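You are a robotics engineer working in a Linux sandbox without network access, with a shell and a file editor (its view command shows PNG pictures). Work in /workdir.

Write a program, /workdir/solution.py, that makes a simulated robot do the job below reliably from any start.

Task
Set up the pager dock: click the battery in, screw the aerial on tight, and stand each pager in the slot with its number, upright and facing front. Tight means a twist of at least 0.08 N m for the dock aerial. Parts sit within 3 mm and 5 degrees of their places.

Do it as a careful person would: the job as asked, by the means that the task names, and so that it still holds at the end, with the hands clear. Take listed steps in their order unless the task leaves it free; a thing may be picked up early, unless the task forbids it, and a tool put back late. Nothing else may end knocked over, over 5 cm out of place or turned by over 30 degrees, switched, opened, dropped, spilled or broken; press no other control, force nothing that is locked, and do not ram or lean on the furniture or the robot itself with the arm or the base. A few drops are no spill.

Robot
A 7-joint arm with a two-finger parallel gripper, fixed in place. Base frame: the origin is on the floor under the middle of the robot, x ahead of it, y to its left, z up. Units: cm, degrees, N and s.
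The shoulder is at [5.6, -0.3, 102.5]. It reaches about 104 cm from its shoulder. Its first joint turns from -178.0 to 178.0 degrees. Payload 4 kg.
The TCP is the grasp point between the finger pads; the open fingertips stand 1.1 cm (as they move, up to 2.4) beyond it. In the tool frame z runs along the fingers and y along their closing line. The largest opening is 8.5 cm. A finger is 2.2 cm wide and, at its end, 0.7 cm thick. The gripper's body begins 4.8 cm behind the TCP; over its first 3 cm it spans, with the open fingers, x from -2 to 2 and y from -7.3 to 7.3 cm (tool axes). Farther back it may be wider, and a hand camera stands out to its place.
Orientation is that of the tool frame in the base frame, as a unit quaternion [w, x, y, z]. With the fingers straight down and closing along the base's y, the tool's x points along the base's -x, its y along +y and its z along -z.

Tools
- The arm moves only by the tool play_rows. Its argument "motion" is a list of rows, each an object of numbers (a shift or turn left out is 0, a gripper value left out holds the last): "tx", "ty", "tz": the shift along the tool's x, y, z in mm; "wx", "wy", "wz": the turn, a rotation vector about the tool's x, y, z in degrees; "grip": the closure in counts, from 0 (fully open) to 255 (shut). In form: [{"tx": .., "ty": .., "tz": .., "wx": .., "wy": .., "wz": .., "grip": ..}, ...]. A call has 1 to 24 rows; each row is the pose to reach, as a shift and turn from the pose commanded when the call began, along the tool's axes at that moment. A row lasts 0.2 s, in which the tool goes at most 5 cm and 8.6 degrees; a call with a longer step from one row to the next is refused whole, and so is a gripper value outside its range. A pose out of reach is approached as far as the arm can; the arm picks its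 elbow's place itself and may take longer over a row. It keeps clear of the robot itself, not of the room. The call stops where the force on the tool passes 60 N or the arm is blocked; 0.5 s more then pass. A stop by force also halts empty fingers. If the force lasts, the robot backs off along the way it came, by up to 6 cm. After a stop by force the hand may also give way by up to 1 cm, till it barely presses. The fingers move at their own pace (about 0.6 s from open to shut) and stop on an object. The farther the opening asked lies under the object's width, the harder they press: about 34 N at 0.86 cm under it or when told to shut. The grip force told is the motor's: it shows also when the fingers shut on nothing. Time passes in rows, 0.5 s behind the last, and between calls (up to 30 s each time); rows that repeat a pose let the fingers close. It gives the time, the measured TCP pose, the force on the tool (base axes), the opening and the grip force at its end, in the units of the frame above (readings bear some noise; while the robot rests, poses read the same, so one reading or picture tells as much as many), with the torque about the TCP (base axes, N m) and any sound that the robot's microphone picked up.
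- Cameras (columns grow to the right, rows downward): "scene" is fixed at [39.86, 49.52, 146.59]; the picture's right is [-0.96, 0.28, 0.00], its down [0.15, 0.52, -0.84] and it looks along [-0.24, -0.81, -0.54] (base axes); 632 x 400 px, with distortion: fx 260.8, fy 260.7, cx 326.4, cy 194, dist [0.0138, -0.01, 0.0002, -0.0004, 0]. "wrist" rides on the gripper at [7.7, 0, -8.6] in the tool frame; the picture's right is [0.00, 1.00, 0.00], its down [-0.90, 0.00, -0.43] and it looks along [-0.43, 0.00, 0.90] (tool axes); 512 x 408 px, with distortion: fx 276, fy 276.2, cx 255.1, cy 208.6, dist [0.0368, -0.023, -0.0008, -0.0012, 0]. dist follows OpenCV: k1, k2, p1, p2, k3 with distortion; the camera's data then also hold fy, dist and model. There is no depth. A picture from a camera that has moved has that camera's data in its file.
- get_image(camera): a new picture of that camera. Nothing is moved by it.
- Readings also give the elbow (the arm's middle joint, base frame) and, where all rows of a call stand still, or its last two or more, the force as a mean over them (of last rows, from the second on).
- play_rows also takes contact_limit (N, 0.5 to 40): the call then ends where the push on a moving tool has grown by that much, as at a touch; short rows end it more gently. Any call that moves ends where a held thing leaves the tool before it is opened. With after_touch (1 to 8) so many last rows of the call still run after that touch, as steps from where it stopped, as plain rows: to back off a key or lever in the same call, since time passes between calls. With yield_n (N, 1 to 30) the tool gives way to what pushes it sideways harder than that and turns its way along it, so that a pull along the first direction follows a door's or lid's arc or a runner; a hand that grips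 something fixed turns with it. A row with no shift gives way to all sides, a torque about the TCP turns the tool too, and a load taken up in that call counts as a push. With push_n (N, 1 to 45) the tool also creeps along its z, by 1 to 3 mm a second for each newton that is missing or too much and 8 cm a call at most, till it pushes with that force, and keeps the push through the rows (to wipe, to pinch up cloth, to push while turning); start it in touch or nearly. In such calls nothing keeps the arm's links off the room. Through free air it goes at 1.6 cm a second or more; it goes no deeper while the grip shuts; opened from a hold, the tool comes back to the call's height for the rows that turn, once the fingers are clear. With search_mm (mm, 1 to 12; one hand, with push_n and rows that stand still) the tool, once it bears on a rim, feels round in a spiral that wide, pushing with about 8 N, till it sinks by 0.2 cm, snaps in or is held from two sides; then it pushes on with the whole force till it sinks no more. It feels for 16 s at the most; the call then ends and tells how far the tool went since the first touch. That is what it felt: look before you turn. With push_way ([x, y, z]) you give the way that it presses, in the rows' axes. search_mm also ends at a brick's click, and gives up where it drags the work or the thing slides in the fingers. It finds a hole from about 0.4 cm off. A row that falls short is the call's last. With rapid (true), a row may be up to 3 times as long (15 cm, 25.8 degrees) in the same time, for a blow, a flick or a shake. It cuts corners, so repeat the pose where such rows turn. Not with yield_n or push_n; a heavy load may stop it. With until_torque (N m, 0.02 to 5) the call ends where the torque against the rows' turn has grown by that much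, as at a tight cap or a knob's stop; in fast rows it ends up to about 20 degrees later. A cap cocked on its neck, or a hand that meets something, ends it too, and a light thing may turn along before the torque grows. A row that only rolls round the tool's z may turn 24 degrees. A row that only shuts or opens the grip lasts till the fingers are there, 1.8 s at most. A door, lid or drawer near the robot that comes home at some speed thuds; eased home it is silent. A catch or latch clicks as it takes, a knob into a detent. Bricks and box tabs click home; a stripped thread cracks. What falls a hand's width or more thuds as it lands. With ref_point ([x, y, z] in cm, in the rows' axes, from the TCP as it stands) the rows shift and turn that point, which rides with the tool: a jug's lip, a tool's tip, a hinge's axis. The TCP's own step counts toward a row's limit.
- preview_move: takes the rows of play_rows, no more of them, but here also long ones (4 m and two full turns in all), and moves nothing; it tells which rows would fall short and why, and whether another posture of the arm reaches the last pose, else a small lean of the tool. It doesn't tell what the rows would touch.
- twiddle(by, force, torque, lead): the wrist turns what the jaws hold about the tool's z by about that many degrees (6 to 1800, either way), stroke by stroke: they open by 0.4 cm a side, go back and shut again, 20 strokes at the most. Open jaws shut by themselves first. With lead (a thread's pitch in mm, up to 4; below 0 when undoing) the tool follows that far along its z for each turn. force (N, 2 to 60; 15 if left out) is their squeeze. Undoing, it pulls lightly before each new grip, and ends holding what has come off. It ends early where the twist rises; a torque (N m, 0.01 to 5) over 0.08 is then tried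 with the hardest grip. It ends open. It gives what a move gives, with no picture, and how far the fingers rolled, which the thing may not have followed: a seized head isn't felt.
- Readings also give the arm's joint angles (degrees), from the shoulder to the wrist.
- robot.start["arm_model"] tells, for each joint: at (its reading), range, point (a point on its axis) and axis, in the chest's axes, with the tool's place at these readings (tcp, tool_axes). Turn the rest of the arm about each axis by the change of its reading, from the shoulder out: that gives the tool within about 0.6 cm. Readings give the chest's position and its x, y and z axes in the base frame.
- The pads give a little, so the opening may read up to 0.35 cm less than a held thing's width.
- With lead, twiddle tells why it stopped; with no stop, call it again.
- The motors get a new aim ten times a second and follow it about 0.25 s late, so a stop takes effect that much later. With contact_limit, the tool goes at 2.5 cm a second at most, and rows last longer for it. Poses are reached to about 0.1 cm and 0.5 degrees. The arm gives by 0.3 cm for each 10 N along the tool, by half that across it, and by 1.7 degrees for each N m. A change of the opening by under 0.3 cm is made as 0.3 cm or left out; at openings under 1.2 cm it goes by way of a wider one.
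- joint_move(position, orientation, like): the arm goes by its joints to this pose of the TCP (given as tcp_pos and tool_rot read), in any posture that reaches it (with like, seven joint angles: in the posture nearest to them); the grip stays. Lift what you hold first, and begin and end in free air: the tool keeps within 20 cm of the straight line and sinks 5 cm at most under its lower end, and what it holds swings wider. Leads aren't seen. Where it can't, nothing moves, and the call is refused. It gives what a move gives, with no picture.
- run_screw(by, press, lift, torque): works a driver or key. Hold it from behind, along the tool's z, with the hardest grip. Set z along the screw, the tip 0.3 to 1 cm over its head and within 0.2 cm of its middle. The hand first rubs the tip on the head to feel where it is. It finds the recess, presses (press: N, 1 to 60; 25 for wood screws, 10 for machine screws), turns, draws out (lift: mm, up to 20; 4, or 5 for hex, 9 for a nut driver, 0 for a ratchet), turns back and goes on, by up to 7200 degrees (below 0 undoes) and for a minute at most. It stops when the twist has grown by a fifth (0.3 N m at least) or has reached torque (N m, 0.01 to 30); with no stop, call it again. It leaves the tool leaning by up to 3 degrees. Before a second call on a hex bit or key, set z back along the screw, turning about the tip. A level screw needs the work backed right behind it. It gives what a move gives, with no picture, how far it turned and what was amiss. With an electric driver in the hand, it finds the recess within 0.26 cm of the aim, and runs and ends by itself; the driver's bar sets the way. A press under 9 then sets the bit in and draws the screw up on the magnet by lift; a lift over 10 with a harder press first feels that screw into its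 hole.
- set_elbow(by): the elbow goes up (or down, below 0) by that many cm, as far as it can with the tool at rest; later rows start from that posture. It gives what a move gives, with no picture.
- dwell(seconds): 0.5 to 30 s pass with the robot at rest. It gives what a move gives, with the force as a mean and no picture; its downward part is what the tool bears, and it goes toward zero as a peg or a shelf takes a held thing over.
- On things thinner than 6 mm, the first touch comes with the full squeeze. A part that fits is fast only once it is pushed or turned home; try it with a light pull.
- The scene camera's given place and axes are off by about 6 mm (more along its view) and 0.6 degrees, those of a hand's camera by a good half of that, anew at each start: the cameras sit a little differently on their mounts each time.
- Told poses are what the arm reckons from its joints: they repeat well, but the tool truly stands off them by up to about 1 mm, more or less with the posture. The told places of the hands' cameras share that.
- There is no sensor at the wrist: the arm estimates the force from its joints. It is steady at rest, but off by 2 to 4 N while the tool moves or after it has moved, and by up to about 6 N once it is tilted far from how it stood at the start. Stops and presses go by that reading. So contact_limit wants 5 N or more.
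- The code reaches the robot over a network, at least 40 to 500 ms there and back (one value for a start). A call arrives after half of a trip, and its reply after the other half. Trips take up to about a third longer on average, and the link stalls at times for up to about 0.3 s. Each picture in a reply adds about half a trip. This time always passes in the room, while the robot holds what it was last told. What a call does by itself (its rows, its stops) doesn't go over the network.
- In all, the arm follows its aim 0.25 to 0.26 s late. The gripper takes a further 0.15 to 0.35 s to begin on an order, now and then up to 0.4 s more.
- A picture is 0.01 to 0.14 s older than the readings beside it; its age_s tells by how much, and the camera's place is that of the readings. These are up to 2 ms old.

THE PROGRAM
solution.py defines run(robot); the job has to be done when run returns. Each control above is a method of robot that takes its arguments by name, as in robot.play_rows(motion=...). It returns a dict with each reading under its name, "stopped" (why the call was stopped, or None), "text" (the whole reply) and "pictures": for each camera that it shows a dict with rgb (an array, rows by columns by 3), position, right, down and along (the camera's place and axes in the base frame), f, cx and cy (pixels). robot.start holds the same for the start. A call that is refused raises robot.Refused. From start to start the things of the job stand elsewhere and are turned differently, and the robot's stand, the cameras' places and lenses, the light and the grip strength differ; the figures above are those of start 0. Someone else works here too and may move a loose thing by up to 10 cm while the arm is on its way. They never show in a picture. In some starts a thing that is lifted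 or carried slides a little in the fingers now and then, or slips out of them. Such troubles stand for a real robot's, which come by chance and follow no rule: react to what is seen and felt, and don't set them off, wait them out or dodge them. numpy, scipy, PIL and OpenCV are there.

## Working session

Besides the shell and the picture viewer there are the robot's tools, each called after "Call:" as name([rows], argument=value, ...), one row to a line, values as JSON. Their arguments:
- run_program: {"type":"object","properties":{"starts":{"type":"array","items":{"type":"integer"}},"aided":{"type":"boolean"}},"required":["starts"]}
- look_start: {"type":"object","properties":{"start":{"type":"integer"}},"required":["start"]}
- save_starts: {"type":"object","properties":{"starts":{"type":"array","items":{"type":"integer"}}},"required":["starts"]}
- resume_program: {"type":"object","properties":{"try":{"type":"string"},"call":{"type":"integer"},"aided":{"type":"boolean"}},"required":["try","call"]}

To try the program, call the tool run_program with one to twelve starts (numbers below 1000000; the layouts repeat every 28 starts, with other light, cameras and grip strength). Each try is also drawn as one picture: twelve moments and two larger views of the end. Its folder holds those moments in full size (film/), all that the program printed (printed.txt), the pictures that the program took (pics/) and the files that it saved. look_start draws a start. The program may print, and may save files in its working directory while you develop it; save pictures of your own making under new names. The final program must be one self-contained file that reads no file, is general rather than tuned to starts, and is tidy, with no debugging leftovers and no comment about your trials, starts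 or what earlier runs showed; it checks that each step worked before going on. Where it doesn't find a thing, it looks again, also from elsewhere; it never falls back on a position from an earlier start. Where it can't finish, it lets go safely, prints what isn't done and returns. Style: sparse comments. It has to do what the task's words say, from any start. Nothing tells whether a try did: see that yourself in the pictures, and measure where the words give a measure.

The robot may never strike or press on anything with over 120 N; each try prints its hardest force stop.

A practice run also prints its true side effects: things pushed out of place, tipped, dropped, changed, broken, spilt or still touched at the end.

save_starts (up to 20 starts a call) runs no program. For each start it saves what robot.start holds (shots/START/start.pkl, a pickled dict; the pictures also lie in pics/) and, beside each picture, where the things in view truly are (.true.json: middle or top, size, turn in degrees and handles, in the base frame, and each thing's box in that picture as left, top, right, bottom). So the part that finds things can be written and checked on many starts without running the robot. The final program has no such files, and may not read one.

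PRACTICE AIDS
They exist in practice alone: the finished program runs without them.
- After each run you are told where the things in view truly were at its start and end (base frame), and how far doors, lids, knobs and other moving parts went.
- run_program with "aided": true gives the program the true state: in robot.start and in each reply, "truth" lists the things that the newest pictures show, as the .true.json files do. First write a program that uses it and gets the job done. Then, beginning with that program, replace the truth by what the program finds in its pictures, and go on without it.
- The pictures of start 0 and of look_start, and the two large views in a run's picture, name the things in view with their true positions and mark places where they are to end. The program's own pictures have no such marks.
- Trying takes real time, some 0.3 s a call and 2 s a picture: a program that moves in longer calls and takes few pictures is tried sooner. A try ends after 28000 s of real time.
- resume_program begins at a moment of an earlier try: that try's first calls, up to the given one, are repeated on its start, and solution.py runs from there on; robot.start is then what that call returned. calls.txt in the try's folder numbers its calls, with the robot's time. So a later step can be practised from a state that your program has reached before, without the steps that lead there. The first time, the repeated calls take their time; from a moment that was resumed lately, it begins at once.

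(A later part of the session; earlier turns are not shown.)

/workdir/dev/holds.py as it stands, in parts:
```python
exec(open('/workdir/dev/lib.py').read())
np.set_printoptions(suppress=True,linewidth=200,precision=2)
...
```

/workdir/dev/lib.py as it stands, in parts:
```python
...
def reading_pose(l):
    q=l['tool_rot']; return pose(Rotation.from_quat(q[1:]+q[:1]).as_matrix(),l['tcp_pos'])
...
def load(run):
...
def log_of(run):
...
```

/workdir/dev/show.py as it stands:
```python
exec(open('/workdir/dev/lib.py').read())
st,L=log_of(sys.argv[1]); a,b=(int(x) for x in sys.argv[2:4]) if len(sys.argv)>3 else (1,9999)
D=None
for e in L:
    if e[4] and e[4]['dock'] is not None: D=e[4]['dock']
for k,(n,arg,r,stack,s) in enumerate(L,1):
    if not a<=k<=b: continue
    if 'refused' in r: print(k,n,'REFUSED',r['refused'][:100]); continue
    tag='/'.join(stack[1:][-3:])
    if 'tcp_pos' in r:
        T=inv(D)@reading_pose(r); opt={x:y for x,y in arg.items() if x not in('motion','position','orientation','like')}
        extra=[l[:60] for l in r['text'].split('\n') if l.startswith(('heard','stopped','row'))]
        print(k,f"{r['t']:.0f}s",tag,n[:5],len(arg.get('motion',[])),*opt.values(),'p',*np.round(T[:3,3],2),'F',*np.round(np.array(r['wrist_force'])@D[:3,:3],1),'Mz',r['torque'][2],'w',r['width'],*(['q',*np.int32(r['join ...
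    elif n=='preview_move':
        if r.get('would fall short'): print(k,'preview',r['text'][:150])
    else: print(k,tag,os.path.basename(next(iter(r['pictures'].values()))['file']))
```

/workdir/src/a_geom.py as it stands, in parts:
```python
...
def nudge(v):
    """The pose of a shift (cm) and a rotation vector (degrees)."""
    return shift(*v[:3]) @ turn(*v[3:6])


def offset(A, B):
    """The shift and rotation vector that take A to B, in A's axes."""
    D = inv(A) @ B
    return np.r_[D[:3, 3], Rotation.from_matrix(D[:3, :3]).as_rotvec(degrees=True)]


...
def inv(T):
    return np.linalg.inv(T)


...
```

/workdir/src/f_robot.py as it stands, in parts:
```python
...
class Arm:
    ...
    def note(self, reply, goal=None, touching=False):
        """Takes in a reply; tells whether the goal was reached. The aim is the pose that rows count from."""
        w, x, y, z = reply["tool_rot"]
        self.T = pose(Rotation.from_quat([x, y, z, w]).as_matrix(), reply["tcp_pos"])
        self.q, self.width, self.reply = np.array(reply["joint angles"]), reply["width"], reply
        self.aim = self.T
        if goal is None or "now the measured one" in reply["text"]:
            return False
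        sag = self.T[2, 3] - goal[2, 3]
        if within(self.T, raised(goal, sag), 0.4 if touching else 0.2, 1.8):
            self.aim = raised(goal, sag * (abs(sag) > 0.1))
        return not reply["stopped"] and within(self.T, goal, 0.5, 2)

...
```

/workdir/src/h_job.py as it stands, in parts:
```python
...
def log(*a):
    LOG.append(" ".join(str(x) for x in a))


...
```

```bash
cd /workdir && cat > /tmp/t.py <<'E'
exec(open('/workdir/dev/lib.py').read())
np.set_printoptions(suppress=True,linewidth=200,precision=2)
st,L=log_of('017_start1')
D=[e[4]['dock'] for e in L[:330] if e[4]][-1]
for k in (333,334,335,341,346,347):
    print(k,L[k-1][2]['text'][:700].replace('\n',' | ')); print()
# integrate the commanded pose
C=reading_pose(L[327][2])
for k in range(329,372):
    n,a,r,_,_=L[k-1]
    m=a['motion'][-1]
    v=np.array([m.get(x,0) for x in ("tx","ty","tz","wx","wy","wz")])/[10,10,10,1,1,1]
    C=C@nudge(v); T=reading_pose(r)
    print(k,len(a['motion']),v,'cmd',(inv(D)@C)[:3,3],'meas',(inv(D)@T)[:3,3],'rot',offset(C,T)[3:],'measured' in r['text'])
E
python /tmp/t.py
```

```text
333 t: 696.1 | tcp_pos: [47.29, -49.33, 96.8] | tool_rot: [0.063, 0.709, -0.7, 0.061] | wrist_force: [-2.5, -3.4, 3.0] | torque: [0.29, 0.11, 0.01] | width: 2.18 | gripper_force: 20.5 | joint angles: [-36.3, 45.0, 24.6, 56.4, -11.5, 73.2, -33.7] | elbow: [29.82, -18.21, 132.0] | joints allow a turn about the tool's z of: [160.0, -230.0] | chest position: [-0.01, -0.01, 102.48] | chest axes: [[1.0, 0.0, 0.0001], [0.0, 1.0, 0.0], [-0.0001, 0.0, 1.0]]

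334 t: 697.7 | tcp_pos: [47.48, -49.23, 96.8] | tool_rot: [0.063, 0.709, -0.7, 0.061] | wrist_force: [0.5, -1.2, 2.2] | mean force: [-0.67, -2.1, 2.44] | torque: [0.12, 0.14, -0.1] | width: 3.0 | gripper_force: 0.0 | joint angles: [-36.1, 45.1, 24.6, 56.3, -11.5, 73.3, -33.9] | elbow: [29.89, -18.22, 132.0] | joints allow a turn about the tool's z of: [160.0, -230.0] | chest position: [0.0, -0.01, 102.48] | chest axes: [[1.0, 0.0, 0.0], [0.0, 1.0, 0.0], [0.0, 0.0, 1.0]]

335 t: 701.3 | tcp_pos: [47.4, -49.22, 96.73] | tool_rot: [0.001, 0.996, 0.004, 0.09] | wrist_force: [0.4, -0.7, -0.3] | torque: [0.02, 0.16, -0.06] | width: 3.0 | gripper_force: 0.1 | joint angles: [-55.0, 45.3, -2.2, 53.8, -6.9, 74.9, 55.5] | elbow: [22.7, -24.8, 132.08] | joints allow a turn about the tool's z of: [250.0, -140.0] | chest position: [0.0, -0.01, 102.48] | chest axes: [[1.0, 0.0, 0.0], [0.0, 1.0, 0.0], [0.0, 0.0, 1.0]]

341 t: 714.3 | tcp_pos: [47.53, -48.92, 96.86] | tool_rot: [-0.001, 0.996, 0.005, 0.088] | wrist_force: [1.3, -1.1, -0.3] | torque: [0.07, 0.25, -0.04] | width: 3.07 | gripper_force: 0.1 | joint angles: [-54.8, 45.3, -2.5, 53.6, -6.7, 75.4, 55.2] | elbow: [22.79, -24.7, 132.12] | joints allow a turn about the tool's z of: [250.0, -140.0] | chest position: [0.0, -0.01, 102.48] | chest axes: [[1.0, 0.0, 0.0], [0.0, 1.0, 0.0], [0.0, 0.0, 1.0]]

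346 t: 723.8 | tcp_pos: [47.28, -49.36, 96.88] | tool_rot: [0.063, 0.707, -0.701, 0.064] | wrist_force: [1.1, -1.4, 1.2] | mean force: [1.19, -1.59, 1.16] | torque: [0.12, 0.28, -0.07] | width: 3.07 | gripper_force: 0.1 | joint angles: [-36.5, 44.8, 24.1, 56.7, -11.2, 72.9, -34.1] | elbow: [29.6, -18.21, 132.19] | joints allow a turn about the tool's z of: [160.0, -230.0] | chest position: [0.0, -0.01, 102.48] | chest axes: [[1.0, 0.0, 0.0], [0.0, 1.0, 0.0], [0.0, 0.0, 1.0]]

347 t: 727.4 | tcp_pos: [47.54, -48.88, 96.27] | tool_rot: [-0.005, 0.996, 0.008, 0.084] | wrist_force: [0.0, -2.7, 1.3] | torque: [0.03, 0.13, 0.01] | width: 3.11 | gripper_force: 0.8 | joint angles: [-54.8, 45.9, -2.8, 53.4, -6.3, 75.6, 55.2] | elbow: [23.01, -24.98, 131.8] | joints allow a turn about the tool's z of: [250.0, -140.0] | chest position: [0.0, -0.01, 102.48] | chest axes: [[1.0, 0.0, 0.0], [0.0, 1.0, 0.0], [0.0, 0.0, 1.0]]

329 1 [0. 0. 0. 0. 0. 0.] cmd [5.54 7.75 5.87] meas [5.55 7.74 5.93] rot [-0.  0. -0.] False
330 1 [0. 0. 0. 0. 0. 0.] cmd [5.54 7.75 5.87] meas [5.53 7.72 5.93] rot [-0.  0. -0.] False
331 4 [ 0.03 -0.11  0.01 -5.21  0.   29.54] cmd [5.44 7.69 5.87] meas [5.51 7.71 5.92] rot [ 0.13  0.04 -0.2 ] False
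332 4 [ 0.03 -0.11  0.01 -5.21 -0.   29.54] cmd [5.33 7.69 5.87] meas [5.49 7.71 5.9 ] rot [ 0.06  0.09 -0.14] False
333 4 [ 0.03 -0.11  0.01 -5.21 -0.   29.54] cmd [5.23 7.75 5.87] meas [5.48 7.71 5.89] rot [-0.01 -0.07 -0.5 ] False
334 1 [0. 0. 0. 0. 0. 0.] cmd [5.23 7.75 5.87] meas [5.27 7.78 5.89] rot [-0.01 -0.07 -0.5 ] False
335 13 [  0.06   0.04   0.04  15.81   0.13 -88.4 ] cmd [5.3  7.77 5.84] meas [5.32 7.71 5.82] rot [-0.    0.23 -0.43] False
336 1 [0. 0. 0. 0. 0. 0.] cmd [5.3  7.77 5.84] meas [5.42 7.8  5.84] rot [-0.02  0.35 -0.2 ] False
337 4 [-0.11  0.07 -0.06 -5.13 -0.36 29.48] cmd [5.43 7.73 5.88] meas [5.48 7.85 5.83] rot [ 0.03  0.34 -0.23] False
338 4 [ 0.03 -0.11  0.01 -5.21 -0.   29.54] cmd [5.32 7.73 5.88] meas [5.52 7.83 5.81] rot [ 0.2   0.11 -0.25] False
339 4 [-0.15 -0.25 -0.08 -5.16  0.07 29.41] cmd [5.03 7.64 5.93] meas [5.54 7.78 5.8 ] rot [ 0.11  0.16 -0.23] False
340 1 [0. 0. 0. 0. 0. 0.] cmd [5.03 7.64 5.93] meas [5.55 7.81 5.8 ] rot [ 0.11  0.16 -0.23] False
341 13 [ -0.02   0.04  -0.04  15.84  -0.02 -88.64] cmd [5.04 7.59 5.96] meas [5.02 7.59 5.95] rot [-0.04  0.16 -0.32] False
342 1 [0. 0. 0. 0. 0. 0.] cmd [5.04 7.59 5.96] meas [5.4  7.81 5.99] rot [-0.4   0.28 -0.23] False
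343 4 [-0.15 -0.06  0.13 -4.99 -0.28 29.5 ] cmd [5.1  7.46 5.81] meas [5.46 7.81 6.  ] rot [-0.32  0.81 -0.25] False
344 4 [ 0.   -0.11  0.17 -5.21 -0.   29.54] cmd [4.98 7.46 5.65] meas [5.49 7.76 5.98] rot [-0.14  0.55 -0.45] False
345 4 [ 0.   -0.11  0.15 -5.21 -0.   29.54] cmd [4.88 7.52 5.5 ] meas [5.5  7.73 5.97] rot [0.33 0.73 0.  ] False
346 1 [0. 0. 0. 0. 0. 0.] cmd [4.88 7.52 5.5 ] meas [5.5  7.73 5.97] rot [ 0.33  0.74 -0.08] False
347 13 [  0.01   0.03   0.16  15.85  -0.27 -88.7 ] cmd [4.93 7.52 5.34] meas [4.98 7.57 5.36] rot [-0.15 -0.04 -0.53] False
348 1 [0. 0. 0. 0. 0. 0.] cmd [4.93 7.52 5.34] meas [5.29 7.78 5.43] rot [-0.29  0.08 -0.32] False
349 4 [-0.19  0.4  -0.49 -5.67  0.48 29.91] cmd [5.4  7.62 5.79] meas [5.46 7.76 5.42] rot [ 0.07 -0.01 -0.22] False
350 4 [ 0.1  -0.11 -0.38 -5.21 -0.   29.54] cmd [5.29 7.62 6.19] meas [5.43 7.6  5.48] rot [ 0.04 -0.36 -0.43] False
351 4 [ 0.09 -0.11 -0.32 -5.21 -0.   29.54] cmd [5.19 7.68 6.52] meas [5.17 7.66 5.89] rot [-0.16 -0.19 -0.49] False
352 1 [0. 0. 0. 0. 0. 0.] cmd [5.19 7.68 6.52] meas [5.07 7.67 6.07] rot [-0.   -0.19 -0.39] False
353 13 [  0.17   0.22   0.32  15.63   0.   -88.63] cmd [5.5  7.68 6.23] meas [5.46 7.67 6.21] rot [ 0.36  0.07 -0.32] False
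354 1 [0. 0. 0. 0. 0. 0.] cmd [5.5  7.68 6.23] meas [5.21 7.45 6.19] rot [ 0.82 -0.05 -0.28] False
355 4 [-0.08  0.33  0.39 -6.15  0.27 29.29] cmd [5.74 7.91 5.83] meas [5.08 7.39 6.15] rot [ 1.04 -0.28 -0.78] False
356 4 [ 0.14  0.33  0.39 -5.57 -0.06 30.03] cmd [6.01 8.19 5.47] meas [5.12 7.76 5.96] rot [ 1.08 -0.43 -0.67] False
357 4 [-0.03  0.12  0.17 -5.57 -0.17 29.37] cmd [6.13 8.17 5.3 ] meas [5.21 7.8  5.9 ] rot [ 0.53 -0.94 -0.64] False
358 1 [0. 0. 0. 0. 0. 0.] cmd [6.13 8.17 5.3 ] meas [5.18 7.81 6.  ] rot [-0.08 -0.04 -0.28] False
359 13 [  0.19   0.22   0.18  15.63   0.   -88.63] cmd [6.44 8.16 5.17] meas [5.63 8.03 5.2 ] rot [ 0.8   0.36 -0.65] False
360 1 [0. 0. 0. 0. 0. 0.] cmd [6.44 8.16 5.17] meas [5.65 7.9  5.17] rot [ 1.04  0.36 -0.74] False
361 4 [-0.03 -0.37 -0.58 -4.99  0.2  29.51] cmd [6.26 7.81 5.73] meas [6.13 7.65 5.17] rot [ 0.55 -0.34 -0.12] False
362 4 [ 0.33 -0.76 -0.55 -4.79  0.24 29.04] cmd [5.46 7.83 6.31] meas [5.51 7.88 6.05] rot [ 0.2   0.1  -0.28] False
363 4 [-0.26 -0.22  0.24 -5.26 -0.67 29.64] cmd [5.19 7.68 6.02] meas [5.29 7.73 5.79] rot [ 0.43 -0.17 -0.31] False
364 1 [0. 0. 0. 0. 0. 0.] cmd [5.19 7.68 6.02] meas [5.25 7.73 5.83] rot [ 0.43 -0.33 -0.32] False
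365 13 [  0.21   0.22   0.06  15.63   0.   -88.63] cmd [5.5  7.68 6.  ] meas [5.56 7.69 6.06] rot [ 0.23  0.04 -0.35] False
366 1 [0. 0. 0. 0. 0. 0.] cmd [5.5  7.68 6.  ] meas [5.59 7.71 6.01] rot [ 0.12  0.04 -0.36] False
367 4 [-0.03 -0.11  0.32 -5.21  0.   29.54] cmd [5.4  7.63 5.67] meas [5.46 7.64 5.96] rot [ 0.16  0.23 -0.11] False
368 4 [-0.01 -0.11  0.23 -5.21 -0.   29.54] cmd [5.29 7.63 5.45] meas [5.34 7.62 5.96] rot [ 0.31  0.47 -0.3 ] False
369 4 [-0.01 -0.11  0.23 -5.21 -0.   29.54] cmd [5.19 7.68 5.23] meas [5.21 7.69 5.92] rot [ 0.6   0.31 -0.46] False
370 1 [0. 0. 0. 0. 0. 0.] cmd [5.19 7.68 5.23] meas [5.21 7.69 5.9 ] rot [ 0.43  0.32 -0.4 ] False
371 13 [  0.18   0.22   0.24  15.63   0.   -88.63] cmd [5.5  7.68 5.02] meas [5.46 7.68 5.09] rot [ 0.24 -0.07 -0.47] False
```

```bash
cd /workdir && cat > /tmp/t.py <<'E'
exec(open('/workdir/dev/lib.py').read())
np.set_printoptions(suppress=True,linewidth=200,precision=2)
st,L=log_of(sys.argv[1])
ks=[k for k,e in enumerate(L,1) if 'tighten' in e[3]]
D=[e[4]['dock'] for e in L[:ks[0]] if e[4]][-1]
row=[]
for k in ks:
    n,a,r,stack,_=L[k-1]
    if 'tcp_pos' not in r: continue
    tr={t['name']:t for t in r.get('truth',[])}
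    d=next((t for n_,t in tr.items() if n_=='pager dock'),None); ae=tr.get('dock aerial')
    m=len(a.get('motion',[]))
    if m==4: row.append(f"{r['torque'][2]:5.2f}")
    if m>8 or k==ks[-1]:
        print(k,*row,'| dock',d and (d['centre'],d['yaw']),'aer',ae and (ae['centre'],ae['yaw']),'tcp',r['tcp_pos']); row=[]
E
python /tmp/t.py 017_start25; python - <<'E'
import pickle
st,L=pickle.load(open('/workdir/runs/017_start25/log.pkl','rb'))
print([t for t in st['truth']][:3])
E
```

```text
150 | dock ([45.6, -32.9, 93.1], -135.0) aer ([47.2, -42.2, 97.4], -97.0) tcp [47.22, -42.26, 97.61]
158  0.12  0.17  0.14  0.12 | dock ([45.6, -32.9, 93.1], -135.0) aer ([47.2, -42.2, 97.4], 174.0) tcp [47.29, -42.27, 96.58]
164  0.13  0.02  0.05 | dock ([45.6, -32.9, 93.1], -135.0) aer ([47.2, -42.2, 97.4], 85.0) tcp [47.23, -42.27, 96.57]
170  0.02  0.09  0.11 | dock ([45.6, -32.9, 93.1], -135.0) aer ([47.2, -42.2, 97.3], -3.0) tcp [47.19, -42.32, 96.5]
176 -0.06  0.10  0.03 | dock ([45.6, -32.9, 93.1], -135.0) aer ([47.2, -42.2, 97.3], -92.0) tcp [47.22, -42.32, 96.52]
182  0.06 -0.02 -0.01 | dock ([45.6, -32.9, 93.1], -135.0) aer ([47.2, -42.2, 97.3], 178.0) tcp [47.26, -42.27, 96.48]
188  0.06  0.06  0.06 | dock ([45.6, -32.9, 93.1], -135.0) aer ([47.2, -42.2, 97.3], 89.0) tcp [47.25, -42.29, 96.51]
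194  0.05  0.09 -0.06 | dock ([45.6, -32.9, 93.1], -135.0) aer ([47.2, -42.2, 97.2], -1.0) tcp [47.27, -42.31, 96.49]
200  0.15 -0.03  0.13 | dock ([45.6, -32.9, 93.1], -135.0) aer ([47.2, -42.2, 97.2], -91.0) tcp [47.21, -42.28, 96.36]
206 -0.03  0.07  0.03 | dock ([45.6, -32.9, 93.1], -135.0) aer ([47.2, -42.2, 97.2], 179.0) tcp [47.24, -42.3, 96.38]
212  0.05 -0.11  0.09 | dock ([45.6, -32.9, 93.1], -135.0) aer ([47.2, -42.2, 97.2], 90.0) tcp [47.25, -42.29, 96.31]
218  0.04  0.01 -0.03 | dock ([45.6, -32.9, 93.1], -135.0) aer ([47.2, -42.2, 97.1], -1.0) tcp [47.28, -42.31, 96.31]
224  0.00 -0.03 -0.05 | dock ([45.6, -32.9, 93.1], -135.0) aer ([47.2, -42.2, 97.1], -90.0) tcp [47.14, -42.31, 96.33]
230  0.04  0.01  0.00 | dock ([45.6, -32.9, 93.1], -135.0) aer ([47.2, -42.2, 97.1], -179.0) tcp [47.28, -42.28, 96.27]
236 -0.01  0.11  0.09 | dock ([45.6, -32.9, 93.1], -135.0) aer ([47.1, -42.2, 97.1], 91.0) tcp [47.26, -42.32, 96.22]
242  0.01  0.00  0.07 | dock ([45.6, -32.9, 93.1], -135.0) aer ([47.1, -42.2, 97.0], 1.0) tcp [47.25, -42.29, 96.26]
248 -0.05  0.05  0.16 | dock ([45.6, -32.9, 93.1], -135.0) aer ([47.1, -42.2, 97.0], -88.0) tcp [47.2, -42.27, 96.17]
254  0.13  0.14  0.12 | dock ([45.6, -32.9, 93.1], -135.0) aer ([47.1, -42.2, 97.0], -97.0) tcp [47.26, -42.33, 96.18]
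260  0.20  0.10  0.13 | dock ([45.6, -32.9, 93.1], -135.0) aer ([47.1, -42.2, 97.0], -97.0) tcp [47.23, -42.3, 96.22]
266  0.06  0.04 -0.09 | dock ([45.6, -32.9, 93.1], -135.0) aer ([47.1, -42.2, 97.0], -97.0) tcp [47.23, -42.33, 96.2]
272  0.06  0.07  0.11 | dock ([45.6, -32.9, 93.1], -135.0) aer ([47.1, -42.2, 97.0], -97.0) tcp [47.26, -42.29, 96.16]
278  0.24  0.20  0.33 | dock ([45.6, -32.9, 93.1], -135.0) aer ([47.1, -42.2, 97.0], -97.0) tcp [47.25, -42.3, 96.2]
284  0.28  0.16  0.20 | dock ([45.6, -32.9, 93.1], -135.0) aer ([47.1, -42.2, 97.0], -97.0) tcp [47.22, -42.28, 104.2]
[{'name': 'number six pager', 'centre': [53.8, -6.0, 91.6], 'size': [4.5, 1.5, 9.2], 'yaw': -164.0, 'tilt': 90, 'foot_top_z': [90.9, 92.4]}, {'name': 'number three pager', 'centre': [42.4, -10.3, 91.6], 'size': [4.5, 1.5, 9.2], 'yaw': -129.0, 'tilt': 90, 'foot_top_z': [90.9, 92.4]}, {'name': 'number eight pager', 'centre': [35.5, -16.8, 91.6], 'size': [4.5, 1.5, 9.2], 'yaw': -136.0, 'tilt': 90, 'foot_top_z': [90.9, 92.4]}]
```

```bash
cd /workdir && for r in 017_start1 017_start25 016_start25; do echo == $r; grep -E "move|touch| in |TROUB|dock|seat" runs/$r/log.txt | cut -c1-70 | awk '{printf "%s; ", $0} END {print ""}' | cut -c1-5000; done; ls runs/017_start25; cat runs/017_start25/printed.txt
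```

```text
== 017_start1
27 move battery True [[0.2, -0.0, -1.0], [-0.2, 0.0, 2.3]]; 44 touch (0, 0) 0.67; 46 in 0.05; 51 dock [-0.01  0.1   0.12] 0.69; 51 seat battery [ 0.01 -0.02  0.04 -0.07  0.42  0.  ] 1.0; 51 move aerial False [[0.0, 0.9, 0.3], [0.0, -2.0, 0.7]]; 69 move aerial False [[0.0, 0.9, -0.5], [0.0, -2.0, 2.4]]; 87 move aerial True [[-0.1, 0.2, -1.0], [0.2, -0.3, 2.9]]; 113 touch (0, 0) 1.2; 118 touch (0, 0) 1.01; 122 touch (0, 0.13) 1.02; 126 touch (0, -0.13) 1.43; 130 touch (0.12, 0) 1.44; 135 touch (-0.12, 0) 0.91; 135 in 0.91; 140 dock [-0.08  0.03  0.14] 0.82; 140 seat aerial [-0.    0.   -0.06 -0.07 -0.29  0.  ] 0.18; 143 dock [-0.03 -0.04  0.05] 0.82; 143 seat aerial [ 0.    0.   -0.11 -0.04  0.02  0.  ] 0.09; 146 dock [ 0.12  0.09 -0.3 ] 0.75; 146 seat aerial [-0.   -0.01 -0.11  0.11 -0.01 -0.  ] 0.1; 149 dock [-0.05 -0.08  0.32] 0.71; 149 seat aerial [ 0.01  0.    0.48  0.72  0.39 -0.  ] 0.23; 155 move aerial False [[0.0, 0.9, 0.3], [0.0, -2.0, 0.7]]; 171 move aerial False [[0.0, 0.8, -0.6], [0.0, -2.0, 2.5]]; 187 move aerial True [[-0.1, 0.2, -1.0], [0.2, -0.3, 2.9]]; 204 touch (0, 0) 0.75; 207 touch (0, 0) 0.74; 211 touch (0, 0.13) 0.74; 215 touch (0, -0.13) 0.73; 219 touch (0.12, 0) 0.72; 223 touch (-0.12, 0) 0.72; 227 touch (0, 0.26) 0.75; 231 touch (0, -0.26) 0.72; 235 touch (0.18, 0.18) 0.73; 239 touch (-0.18, -0.18) 0.74; 243 touch (0.18, -0.18) 0.73; 247 touch (-0.18, 0.18) 0.74; 251 touch (0, 0) 0.72; 252 TROUBLE the aerial doesn't go into its place; 262 dock [ 0.06  0.03 -0.03] 0.78; 262 seat aerial [-0.    0.   -0.06 -0.03 -0.01 -0.  ] 0.11; 265 dock [-0.11 -0.05  0.01] 0.77; 265 seat aerial [ 0.    0.   -0.09 -0.03  0.01 -0.  ] 0.08; 268 dock [ 0.11  0.12 -0.27] 0.7; 268 seat aerial [-0.   -0.01 -0.07  0.04 -0.05 -0.  ] 0.1; 271 dock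 [-0.07 -0.08  0.16] 0.68; 271 seat aerial [-0.    0.    0.49 -0.02  0.   -0.  ] 0.12; 277 move aerial True [[-0.2, 0.1, -1.0], [0.3, -0.2, 2.9]]; 303 touch (0, 0) 0.91; 310 touch (0, 0) 1.13; 314 touch (0, 0.13) 1.55; 318 touch (0, -0.13) 1.15; 318 in 1.15; 323 dock [-0.05  0.12  0.42] 0.79; 323 seat aerial [ 0.   -0.    0.01 -0.92  0.15 -0.  ] 1.0; 461 move pager 4 True [[0.0, -0.4, -0.9], [0.0, 1.9, 1.9]]; 478 touch (0, 0) 2.25; 481 touch (0, 0) 2.23; 485 touch (0, 0.13) 2.15; 489 touch (0, -0.13) 2.24; 493 touch (0.12, 0) 2.23; 497 touch (-0.12, 0) 2.23; 501 touch (0, 0.26) 1.96; 506 touch (0, -0.26) 2.24; 510 touch (0.18, 0.18) 1.89; 511 in 0.04; 516 dock [ 0.48  0.64 -0.31] 0.77; 516 seat pager 4 [-0.03  0.02 -0.06 -0.37 -0.12 -0.  ] 1.0; 516 move pager 8 True [[0.0, -0.4, -0.9], [0.0, 3.4, 1.9]]; 531 touch (0, 0) 0.11; 531 in 0.11; 536 dock [-0.02 -0.02 -0.04] 0.79; 536 seat pager 8 [ 0.03  0.03 -0.01 -0.16  0.27 -0.  ] 1.0; 536 move pager 3 True [[0.0, -0.4, -0.9], [0.0, 1.9, 1.9]]; 551 touch (0, 0) -0.07; 551 in -0.07; 555 dock [ 0.02 -0.02 -0.03] 0.81; 555 seat pager 3 [-0.02  0.04  0.01 -0.25 -0.04  0.  ] 1.0; 555 move pager 7 True [[0.0, -0.4, -0.9], [0.0, 1.9, 1.9]]; 570 touch (0, 0) 0.04; 570 in 0.04; 575 dock [-0.01  0.03  0.07] 0.84; 575 seat pager 7 [-0.01  0.04 -0.06 -0.26  0.04  0.  ] 1.0; 575 move pager 2 False [[0.0, 0.3, -1.0], [0.0, -0.3, 1.9]]; 591 move pager 2 True [[0.0, -0.5, -0.9], [0.0, 2.0, 1.9]]; 606 touch (0, 0) -0.0; 606 in -0.0; 611 dock [ 0.01  0.   -0.1 ] 0.83; 611 seat pager 2 [ 0.02  0.05 -0.06 -0.27  0.02  0.  ] 1.0; 611 move pager 6 True [[0.0, -0.5, -0.9], [0.0, 2.0, 1.9]]; 627 touch (0, 0) -0.17; 627 in -0.17; 632 dock [ 0.1  -0.04  0.2 ] 0.79; 632 seat pager 6 [ 0.02  0.04 -0.13 -0.25  0.65  0.  ] 1.0; 632 move pager 1 True [[0.0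, -0.6, -0.8], [0.0, 0.8, 1.9]]; 651 touch (0, 0) -0.06; 651 in -0.06; 656 dock [-0.13 -0.08 -0.21] 0.59; 656 seat pager 1 [ 0.02  0.06 -0.07  0.05  0.07 -0.  ] 0.98; 656 move pager 5 False [[0.0, 0.0, -1.0], [0.0, 0.0, 1.7]]; 672 move pager 5 True [[0.0, -0.6, -0.8], [0.0, 2.1, 1.9]]; 688 touch (0, 0) 0.04; 688 in 0.04; 693 dock [-0.01  0.12  0.18] 0.64; 693 seat pager 5 [-0.03  0.03 -0.15 -0.26  0.07  0.  ] 1.0; 696 dock [0.02 0.31 0.06] 0.54; 696 seat battery [ 0.03 -0.   -0.34 -0.02  0.58 -0.  ] 1.0; 696 seat aerial [ 0.01 -0.01 -0.45  0.65  1.07  0.  ] 1.0; 696 seat pager 4 [-0.03 -0.01 -0.31  0.4  -0.72 -0.  ] 1.0; 696 seat pager 8 [ 0.03 -0.01 -0.33 -0.04  1.25 -0.  ] 1.0; 696 seat pager 3 [-0.06 -0.03 -0.28  0.89 -0.68  0.  ] 1.0; 696 seat pager 7 [ 0.02 -0.02 -0.41  0.67  1.08 -0.  ] 1.0; 696 seat pager 2 [-0.06 -0.06 -0.63 -0.51 -0.58 -0.  ] 0.87; 696 seat pager 6 [ 0.09 -0.06 -0.68 -0.51  1.3  -0.  ] 0.84; 696 seat pager 1 [-0.06 -0.08 -0.2   1.89  0.64 -0.  ] 0.73; 696 seat pager 5 [ 0.01 -0.04 -0.13  0.39 -0.54 -0.  ] 0.47; 699 dock [-0.09 -0.13 -2.75] 0.44; 703 dock [ 0.19  0.18 -0.28] 0.74; 703 seat pager 5 [ 0.01 -0.02 -0.16  1.42  1.21 -0.  ] 0.32; 707 dock [-0.13 -0.54 -0.02] 0.55; 707 seat pager 5 [-0.01  0.01  0.   -0.22 -0.56  0.  ] 0.91; 
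== 017_start25
36 move battery True [[0.0, 0.0, -1.0], [0.0, 0.0, 1.8]]; 41 TROUBLE the battery isn't where it was; 46 dock [ 0.    0.05 -0.13] 0.77; 46 seat battery [ 0.   -0.01 -0.8  -0.05 -0.17  0.  ] 0.41; 49 dock [-0.05  0.03  0.08] 0.79; 49 seat battery [-0.   -0.01 -0.72  0.03  0.14 -0.  ] 0.54; 53 dock [ 0.1  -0.05 -0.1 ] 0.73; 53 seat battery [ 0.   -0.01 -0.81 -0.01 -0.05 -0.  ] 0.55; 56 dock [-0.03  0.01  0.12] 0.7; 56 seat battery [-0.   -0.01 -0.45  0.07  0.1  -0.  ] 0.38; 62 move battery True [[0.0, 0.0, -1.0], [0.0, 0.0, 2.1]]; 78 touch (0, 0) 0.6; 80 in -0.03; 85 dock [ 0.04 -0.03 -0.07] 0.65; 85 seat battery [ 0.01 -0.01 -0.07 -0.05  0.18 -0.  ] 1.0; 85 move aerial True [[0.1, -0.2, -1.0], [-0.2, 0.3, 2.9]]; 97 TROUBLE no way to the place for the aerial; 108 dock [-0.08 -0.02  0.01] 0.78; 108 seat aerial [-0.   -0.01 -0.03  0.1  -0.07 -0.  ] 0.11; 111 dock [ 0.03 -0.02  0.1 ] 0.73; 111 seat aerial [-0.    0.   -0.11 -0.   -0.06 -0.  ] 0.1; 114 dock [-0.03 -0.01 -0.06] 0.69; 114 seat aerial [-0.    0.   -0.19 -0.01  0.01  0.  ] 0.1; 117 dock [ 0.04  0.09 -0.03] 0.6; 117 seat aerial [ 0.01  0.01  0.21 -0.1   0.06 -0.  ] 0.11; 123 move aerial True [[0.2, -0.4, -0.9], [-0.3, 0.6, 3.0]]; 141 touch (0, 0) 0.17; 141 in 0.17; 146 dock [0.04 0.01 0.02] 0.76; 146 seat aerial [-0.    0.   -0.05 -1.2   0.21  0.  ] 1.0; 284 move pager 4 True [[0.0, -0.5, -0.9], [0.0, 2.0, 1.9]]; 301 touch (0, 0) -0.04; 301 in -0.04; 306 dock [ 0.01  0.   -0.03] 0.76; 306 seat pager 4 [-0.    0.03 -0.   -0.26 -0.05  0.  ] 1.0; 306 move pager 8 True [[0.0, -0.4, -0.9], [0.0, 3.4, 1.9]]; 318 TROUBLE the arm was stopped on its way; 322 dock [-0.01  0.   -0.  ] 0.83; 322 seat pager 8 [ 0.01  0.    0.14  0.51 -0.02 -0.  ] 0.22; 325 dock [ 0.02 -0.03 -0.02] 0.83; 325 seat pager 8 [-0.    0.01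  1.42  0.05 -0.1   0.  ] 0.26; 328 dock [ 0.06 -0.01 -0.24] 0.68; 328 seat pager 8 [-0.02  0.03  1.31 -0.96 -0.86 -0.  ] 0.15; 331 dock [-0.07  0.03  0.32] 0.69; 331 seat pager 8 [-0.12 -0.02 -1.1  -0.04 -6.48  0.  ] 0.28; 410 move pager 3 True [[0.0, -0.5, -0.9], [0.0, 3.5, 1.9]]; 417 TROUBLE the fingers met something; 422 dock [ 0.02  0.04 -0.06] 0.84; 422 seat pager 3 [-0.01 -0.01  1.   -3.25 -0.97  0.  ] 0.23; 425 dock [-0.03 -0.03  0.04] 0.81; 425 seat pager 3 [ 0.01  0.02  2.    0.38  0.06 -0.  ] 0.16; 428 dock [ 0.08 -0.04 -0.14] 0.8; 428 seat pager 3 [-0.    0.03  1.95  2.17  0.37  0.  ] 0.18; 431 dock [-0.09  0.03  0.03] 0.71; 431 seat pager 3 [ 0.03  0.05 -0.18 -4.05  2.1  -0.  ] 0.23; 437 move pager 3 True [[0.0, -0.6, -0.8], [0.0, 2.1, 1.9]]; 444 TROUBLE the fingers met something; 449 dock [ 0.04 -0.04  0.05] 0.76; 449 seat pager 3 [-0.01  0.02  0.47  5.33 -0.25  0.  ] 0.35; 452 dock [-0.02  0.05  0.1 ] 0.8; 452 seat pager 3 [-0.01  0.01  1.19  1.42 -0.09  0.  ] 0.16; 455 dock [ 0.07 -0.04 -0.19] 0.79; 455 seat pager 3 [-0.    0.01  2.01  2.47  0.25  0.  ] 0.18; 458 dock [-0.11  0.05  0.02] 0.7; 458 seat pager 3 [ 0.03  0.02 -0.09 -3.61  2.35  0.  ] 0.24; 464 move pager 3 True [[0.0, -0.5, -0.9], [0.0, 3.5, 1.9]]; 471 TROUBLE the fingers met something; 476 dock [ 0.04 -0.01  0.06] 0.84; 476 seat pager 3 [-0.01  0.02  0.44  5.69  0.03  0.  ] 0.34; 479 dock [ 0.03 -0.01  0.09] 0.83; 479 seat pager 3 [-0.    0.01  2.08  0.3  -0.31 -0.  ] 0.14; 482 dock [ 0.06 -0.01 -0.2 ] 0.82; 482 seat pager 3 [ 0.    0.    2.07  2.2   0.38 -0.  ] 0.18; 485 dock [-0.12  0.02  0.06] 0.74; 485 seat pager 3 [ 0.02  0.02 -0.35 -4.53  2.17 -0.  ] 0.21; 491 move pager 3 True [[0.0, -0.6, -0.8], [0.0, 2.1, 1.9]]; 498 TROUBLE the fingers met something; 503 dock [ 0.04 -0.05  0.05] 0.75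; 503 seat pager 3 [-0.02  0.    0.52  5.33 -0.02 -0.  ] 0.34; 506 dock [-0.02  0.06  0.05] 0.82; 506 seat pager 3 [-0.    0.01  1.98  1.46 -0.41  0.  ] 0.14; 509 dock [ 0.09 -0.05 -0.15] 0.8; 509 seat pager 3 [ 0.01 -0.    2.08  2.06  0.6   0.  ] 0.18; 512 dock [-0.1   0.04  0.04] 0.72; 512 seat pager 3 [ 0.03  0.   -0.11 -4.3   2.1   0.  ] 0.22; 518 move pager 3 False [[0.0, 0.0, -1.0], [0.0, 0.0, 1.7]]; 525 TROUBLE the fingers met something; 529 dock [ 0.03 -0.01  0.04] 0.83; 529 seat pager 3 [-0.    0.01  0.39  4.79 -0.39  0.  ] 0.27; 532 dock [0.   0.01 0.09] 0.81; 532 seat pager 3 [-0.    0.02  2.    0.52 -0.38  0.  ] 0.15; 535 dock [ 0.07 -0.03 -0.18] 0.81; 535 seat pager 3 [ 0.    0.03  1.99  2.1   0.59 -0.  ] 0.19; 538 dock [-0.11 -0.01  0.09] 0.74; 538 seat pager 3 [ 0.02  0.04 -0.19 -4.07  2.22 -0.  ] 0.24; 544 move pager 3 False [[0.0, 0.0, -1.0], [0.0, 0.0, 1.7]]; 550 TROUBLE the fingers met something; 555 dock [ 0.07 -0.01  0.04] 0.75; 555 seat pager 3 [-0.01  0.01  0.51  5.51  0.23 -0.  ] 0.3; 558 dock [-0.06  0.05  0.03] 0.81; 558 seat pager 3 [-0.    0.02  1.98  0.87 -0.5  -0.  ] 0.14; 561 dock [ 0.07 -0.03 -0.16] 0.81; 561 seat pager 3 [0.   0.03 1.97 2.11 0.53 0.  ] 0.19; 564 dock [-0.06  0.02  0.05] 0.72; 564 seat pager 3 [ 0.02 -0.   -0.17 -4.42  1.96 -0.  ] 0.25; 570 move pager 7 False [[0.0, 0.0, -1.0], [0.0, -2.5, 1.7]]; 587 move pager 7 True [[0.0, -0.6, -0.8], [
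== 016_start25
29 move battery True [[0.0, 0.0, -1.0], [0.0, 0.0, 1.8]]; 37 TROUBLE the battery isn't where it was; 46 move battery True [[0.0, 0.0, -1.0], [0.0, 0.0, 2.1]]; 64 touch (0, 0) 0.48; 65 in -0.19; 70 dock [ 0.04  0.03 -0.06] 0.65; 70 seat [ 0.01  0.01 -0.15  0.12 -0.52 -0.  ] 1.0; 70 move aerial True [[0.1, -0.2, -1.0], [-0.2, 0.3, 2.9]]; 83 TROUBLE no way to the place for the aerial; 105 move aerial True [[0.1, -0.2, -1.0], [-0.2, 0.3, 2.9]]; 118 TROUBLE no way to the place for the aerial; 142 move aerial True [[0.1, -0.2, -1.0], [-0.2, 0.3, 2.9]]; 155 TROUBLE no way to the place for the aerial; 179 move aerial True [[0.0, -0.5, -0.9], [0.0, 0.6, 3.0]]; 197 touch (0, 0) 0.56; 202 touch (0, 0) 0.55; 207 touch (0, 0.13) 0.54; 212 touch (0, -0.13) 0.49; 217 touch (0.12, 0) 0.41; 222 touch (-0.12, 0) 0.41; 227 touch (0, 0.26) 0.78; 232 touch (0, -0.26) 0.34; 236 touch (0.15, 0.15) 0.75; 241 touch (-0.15, -0.15) 0.72; 245 touch (0.15, -0.15) 0.38; 250 touch (-0.15, 0.15) 0.77; 251 TROUBLE the aerial doesn't go into its place; 265 move aerial True [[0.3, -0.0, -1.0], [-0.3, 0.0, 2.9]]; 285 TROUBLE the aerial has slid too far in the fingers; 302 move aerial True [[0.1, -0.2, -1.0], [-0.2, 0.3, 2.9]]; 322 TROUBLE the aerial has slid too far in the fingers; 347 move aerial True [[0.3, -0.0, -1.0], [-0.3, 0.0, 2.9]]; 364 TROUBLE the aerial has slid too far in the fingers; 379 move pager 4 True [[0.0, -0.5, -0.9], [0.0, 2.0, 1.9]]; 396 touch (0, 0) 1.42; 397 in -0.01; 402 dock [ 0.03 -0.15 -0.56] 0.81; 402 seat [ 0.04  0.04 -0.08 -0.43  0.09  0.  ] 0.78; 402 move pager 8 True [[0.0, -0.4, -0.9], [0.0, 3.4, 1.9]]; 420 touch (0, 0) -0.19; 420 in -0.19; 426 dock [ 0.01  0.   -0.01] 0.82; 426 seat [-0.03  0.04 -0.07 -0.6   0.11  0.  ] 0.72; 426 move pager 3 True [[0.0, -0.5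, -0.9], [0.0, 3.5, 1.9]]; 450 TROUBLE no way to the place for the pager 3; 464 move pager 3 True [[0.0, -0.5, -0.9], [0.0, 3.5, 1.9]]; 489 TROUBLE no way to the place for the pager 3; 503 move pager 3 True [[0.0, -0.5, -0.9], [0.0, 3.5, 1.9]]; 528 TROUBLE no way to the place for the pager 3; 542 move pager 3 True [[0.0, -0.5, -0.9], [0.0, 3.5, 1.9]]; 567 TROUBLE no way to the place for the pager 3; 581 move pager 3 True [[0.0, -0.5, -0.9], [0.0, 3.5, 1.9]]; 598 TROUBLE the arm was stopped on its way; 667 move pager 7 True [[0.0, -0.6, -0.8], [0.0, 2.1, 1.9]]; 688 touch (0, 0) -0.18; 688 in -0.18; 694 dock [ 0.    0.   -0.04] 0.87; 694 seat [-0.01  0.04 -0.1  -0.45  0.21  0.  ] 0.77; 694 move pager 2 False [[0.0, 0.3, -1.0], [0.0, -2.8, 1.9]]; 712 TROUBLE something is in the way of the pager 2; 728 move pager 2 False [[0.0, 0.3, -1.0], [0.0, -2.8, 1.9]]; 747 TROUBLE something is in the way of the pager 2; 763 move pager 2 False [[0.0, 0.3, -1.0], [0.0, -2.8, 1.9]]; 782 TROUBLE something is in the way of the pager 2; 798 move pager 2 False [[0.0, 0.3, -1.0], [0.0, -2.8, 1.9]]; 817 TROUBLE something is in the way of the pager 2; 833 move pager 2 False [[0.0, 0.3, -1.0], [0.0, -2.8, 1.9]]; 852 TROUBLE something is in the way of the pager 2; 868 move pager 2 False [[0.0, 0.3, -1.0], [0.0, -2.8, 1.9]]; 887 TROUBLE something is in the way of the pager 2; 903 move pager 2 False [[0.0, 0.3, -1.0], [0.0, -2.8, 1.9]]; 922 TROUBLE something is in the way of the pager 2; 938 move pager 6 False [[0.0, 0.0, -1.0], [0.0, 0.0, 1.7]]; 957 TROUBLE something is in the way of the pager 6; 973 move pager 6 False [[0.0, 0.0, -1.0], [0.0, 0.0, 1.7]]; 992 TROUBLE something is in the way of the pager 6; 1008 move pager 6 False [[0.0, 0.0, -1.0], [0.0, 0.0, 1.7]]; 1027 TROUBLE something is in the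 way of the pager 6; 1043 move pager 6 False [[0.0, 0.0, -1.0], [0.0, 0.0, 1.7]]; 1062 TROUBLE something is in the way of the pager 6; 1078 move pager 6 False [[0.0, 0.0, -1.0], [0.0, 0.0, 1.7]]; 1097 TROUBLE something is in the way of the pager 6; 1113 move pager 6 False [[0.0, 0.0, -1.0], [0.0, 0.0, 1.7]]; 1132 TROUBLE something is in the way of the pager 6; 1148 move pager 6 False [[0.0, 0.0, -1.0], [0.0, 0.0, 1.7]]; 1167 TROUBLE something is in the way of the pager 6; 1183 move pager 1 True [[0.0, -0.6, -0.8], [0.0, 2.2, 1.9]]; 1208 touch (0, 0) -0.0; 1208 in -0.0; 1213 dock [-0.03  0.   -0.01] 0.71; 1213 seat [-0.01  0.06 -0.23 -0.25 -0.32  0.  ] 0.74; 1213 move pager 5 False [[0.0, 0.0, -1.0], [0.0, 0.0, 1.7]]; 1232 move pager 5 True [[0.0, -0.8, -0.6], [0.0, 3.9, 1.6]]; 1253 touch (0, 0) -0.05; 1253 in -0.05; 1259 dock [-0.01 -0.01 -0.03] 0.7; 1259 seat [-0.01  0.05 -0.11 -0.19 -0.16 -0.  ] 0.72; 
calls.txt
film
film.png
log.pkl
log.txt
pics
printed.txt
solution.py
Trying again: the battery isn't where it was.
Trying again: no way to the place for the aerial.
Trying again: the arm was stopped on its way.
Trying again: the fingers met something.
Trying again: the fingers met something.
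Trying again: the fingers met something.
Trying again: the fingers met something.
Trying again: the fingers met something.
Trying again: the fingers met something.
Trying again: the pager 2 isn't in the fingers.
Trying again: the pager 6 isn't in the fingers.
Trying again: the arm was stopped on its way.
Trying again: the pager 5 doesn't go into its place.
Trying again: the fingers met something.
Trying again: the fingers met something.
Trying again: the fingers met something.
Trying again: the fingers met something.
Trying again: the fingers met something.
Trying again: the fingers met something.
Not done: pager 3, pager 8.
cpu 136
```

```bash
cd /workdir && python dev/show.py 017_start25 85 104 q; python dev/show.py 017_start25 306 320 q; grep -n "pager 5" runs/017_start25/log.txt | head
```

```text
85 inspect/look_at/look 105_wrist.png
86 156s pick/reach_for/grip play_ 1 p -6.55 -2.86 16.98 F 0.2 -1.3 0.1 Mz 0.01 w 2.87 q -14 13 1 92 30 60 -134
87 170s <genexpr>/by_joints/swing_to joint 0 p -20.29 -3.36 13.93 F -0.6 -4.4 1.2 Mz 0.07 w 2.87 q -11 24 0 76 12 69 127
88 171s by_joints/follow/glide play_ 2 p -20.23 -3.35 9.92 F -1.1 -1.1 0.6 Mz 0.14 w 2.87 q -11 26 0 81 12 62 126
89 pick/sight/look 110_wrist.png
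90 176s come_down/lower/glide play_ 20 8 p -20.22 -3.39 5.07 F 0.8 -3.4 1.2 Mz 0.28 w 2.87 q -11 28 0 87 13 55 124
91 pick/sight/look 112_wrist.png
92 179s come_down/lower/glide play_ 9 8 p -20.2 -3.42 2.93 F 0.3 -3.7 1.5 Mz 0.19 w 2.87 q -11 29 0 89 14 51 123
93 180s fetch/pick/grip play_ 1 p -20.2 -3.43 2.92 F 0.4 -4.0 1.6 Mz 0.19 w 2.21 q -11 29 0 89 14 51 123
94 181s pick/rise/glide play_ 4 p -20.13 -3.42 6.45 F -0.1 -3.8 0.6 Mz 0.09 w 2.21 q -11 27 0 85 13 57 124
95 pick/check_hold/look 117_wrist.png
96 preview would fall short: row 3, 4, 5 (row 3: joint 6, 7 at its end (1 is at the shoulder); short by 10.8 cm and 40.0 degrees; another posture of the arm reac
97 preview would fall short: row 3, 4 (row 3: joint 6, 7 at its end (1 is at the shoulder); short by 10.8 cm and 40.0 degrees; another posture of the arm reaches
99 186s by_rows/follow/glide play_ 3 p -20.21 -3.37 6.94 F 0.1 -3.9 -0.4 Mz 0.01 w 2.21 q -11 27 0 85 13 58 124
100 191s withdraw/lower/glide play_ 22 7 p -20.22 -3.39 2.92 F 1.4 -1.3 3.5 Mz 0.17 w 2.21 q -10 29 1 89 13 51 123
101 192s withdraw/let_go/grip play_ 1 p -20.22 -3.43 2.71 F 0.1 -0.7 0.5 Mz 0.16 w 2.87 q -10 29 1 89 13 51 123
102 194s let_go/rise/glide play_ 7 p -20.26 -3.44 9.8 F -0.9 -3.0 0.8 Mz -0.19 w 2.87 q -10 25 0 82 12 62 126
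103 196s withdraw/rise/glide play_ 8 p -20.16 -3.43 16.9 F -0.2 -2.3 1.1 Mz 0.01 w 2.87 q -11 23 0 72 11 74 128
104 198s place/withdraw/grip play_ 1 p -20.16 -3.42 16.92 F -0.2 -1.9 0.9 Mz -0.02 w 8.51 q -11 23 0 72 11 74 128
306 inspect/look_at/look 348_wrist.png
307 583s pick/reach_for/grip play_ 1 p -1.75 -9.95 14.63 F -0.3 -3.4 1.1 Mz -0.03 w 5.61 q -25 -7 2 127 32 22 -43
308 584s by_joints/follow/glide play_ 1 p -1.75 -9.95 14.63 F -0.5 -3.3 1.2 Mz -0.05 w 5.61 q -25 -7 2 127 32 22 -43
309 589s <genexpr>/by_joints/swing_to joint 0 p -4.13 -15.16 9.62 F -2.6 -1.8 0.5 Mz 0.12 w 5.61 q -35 29 0 80 -4 94 -10
310 pick/sight/look 352_wrist.png
311 594s come_down/lower/glide play_ 20 8 p -4.16 -15.22 4.83 F 1.8 -2.8 0.5 Mz 0.05 w 5.61 q -35 31 0 85 -4 87 -9
312 pick/sight/look 354_wrist.png
313 596s come_down/lower/glide play_ 9 8 p -4.19 -15.21 2.67 F -0.4 -2.7 0.7 Mz 0.2 w 5.61 q -35 33 0 87 -4 83 -9
314 598s fetch/pick/grip play_ 1 p -4.19 -15.2 2.68 F -0.2 -2.6 0.6 Mz 0.18 w 4.49 q -35 33 0 87 -4 83 -9
315 600s pick/rise/glide play_ 4 p -4.19 -15.18 6.16 F 0.8 -0.0 -0.2 Mz -0.2 w 4.49 q -35 30 0 84 -4 89 -9
316 pick/check_hold/look 358_wrist.png
318 605s by_rows/follow/glide play_ 23 p -2.89 -12.5 16.24 F 1.2 -2.2 -0.8 Mz -0.01 w 2.61 q -76 43 -87 77 36 103 -50 heard: thud stopped in row 9: the held thing left the tool; the commande
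319 607s place/withdraw/grip play_ 1 p -2.85 -12.49 16.26 F 1.1 -2.1 -0.5 Mz 0.0 w 8.51 q -76 43 -87 77 36 103 -50
320 608s by_joints/follow/glide play_ 1 p -2.85 -12.49 16.25 F 1.0 -2.0 -0.4 Mz -0.01 w 8.51 q -76 43 -87 77 36 103 -50
226:792 move pager 5 False [[0.0, 0.0, -1.0], [0.0, 0.0, 1.7]]
232:808 seat pager 5 [0.   0.03 2.49 6.4  0.16 0.  ] 0.25
234:812 seat pager 5 [ 0.01  0.03  2.21 -1.99  0.68  0.  ] 0.11
236:816 seat pager 5 [ 0.   -0.05 -1.08 -0.13 -0.13  0.  ] 0.09
238:819 seat pager 5 [-0.01  0.01  1.12 -1.15 -1.59 -0.  ] 0.16
239:825 move pager 5 False [[0.0, 0.0, -1.0], [0.0, 0.0, 1.7]]
244:841 move pager 5 True [[0.0, -0.8, -0.6], [0.0, 3.9, 1.6]]
275:905 TROUBLE the pager 5 doesn't go into its place
277:916 seat pager 5 [-0.01  0.04  2.51  5.86 -0.3   0.  ] 0.28
279:919 seat pager 5 [ 0.01  0.01  2.16 -1.66  0.83 -0.  ] 0.15
```

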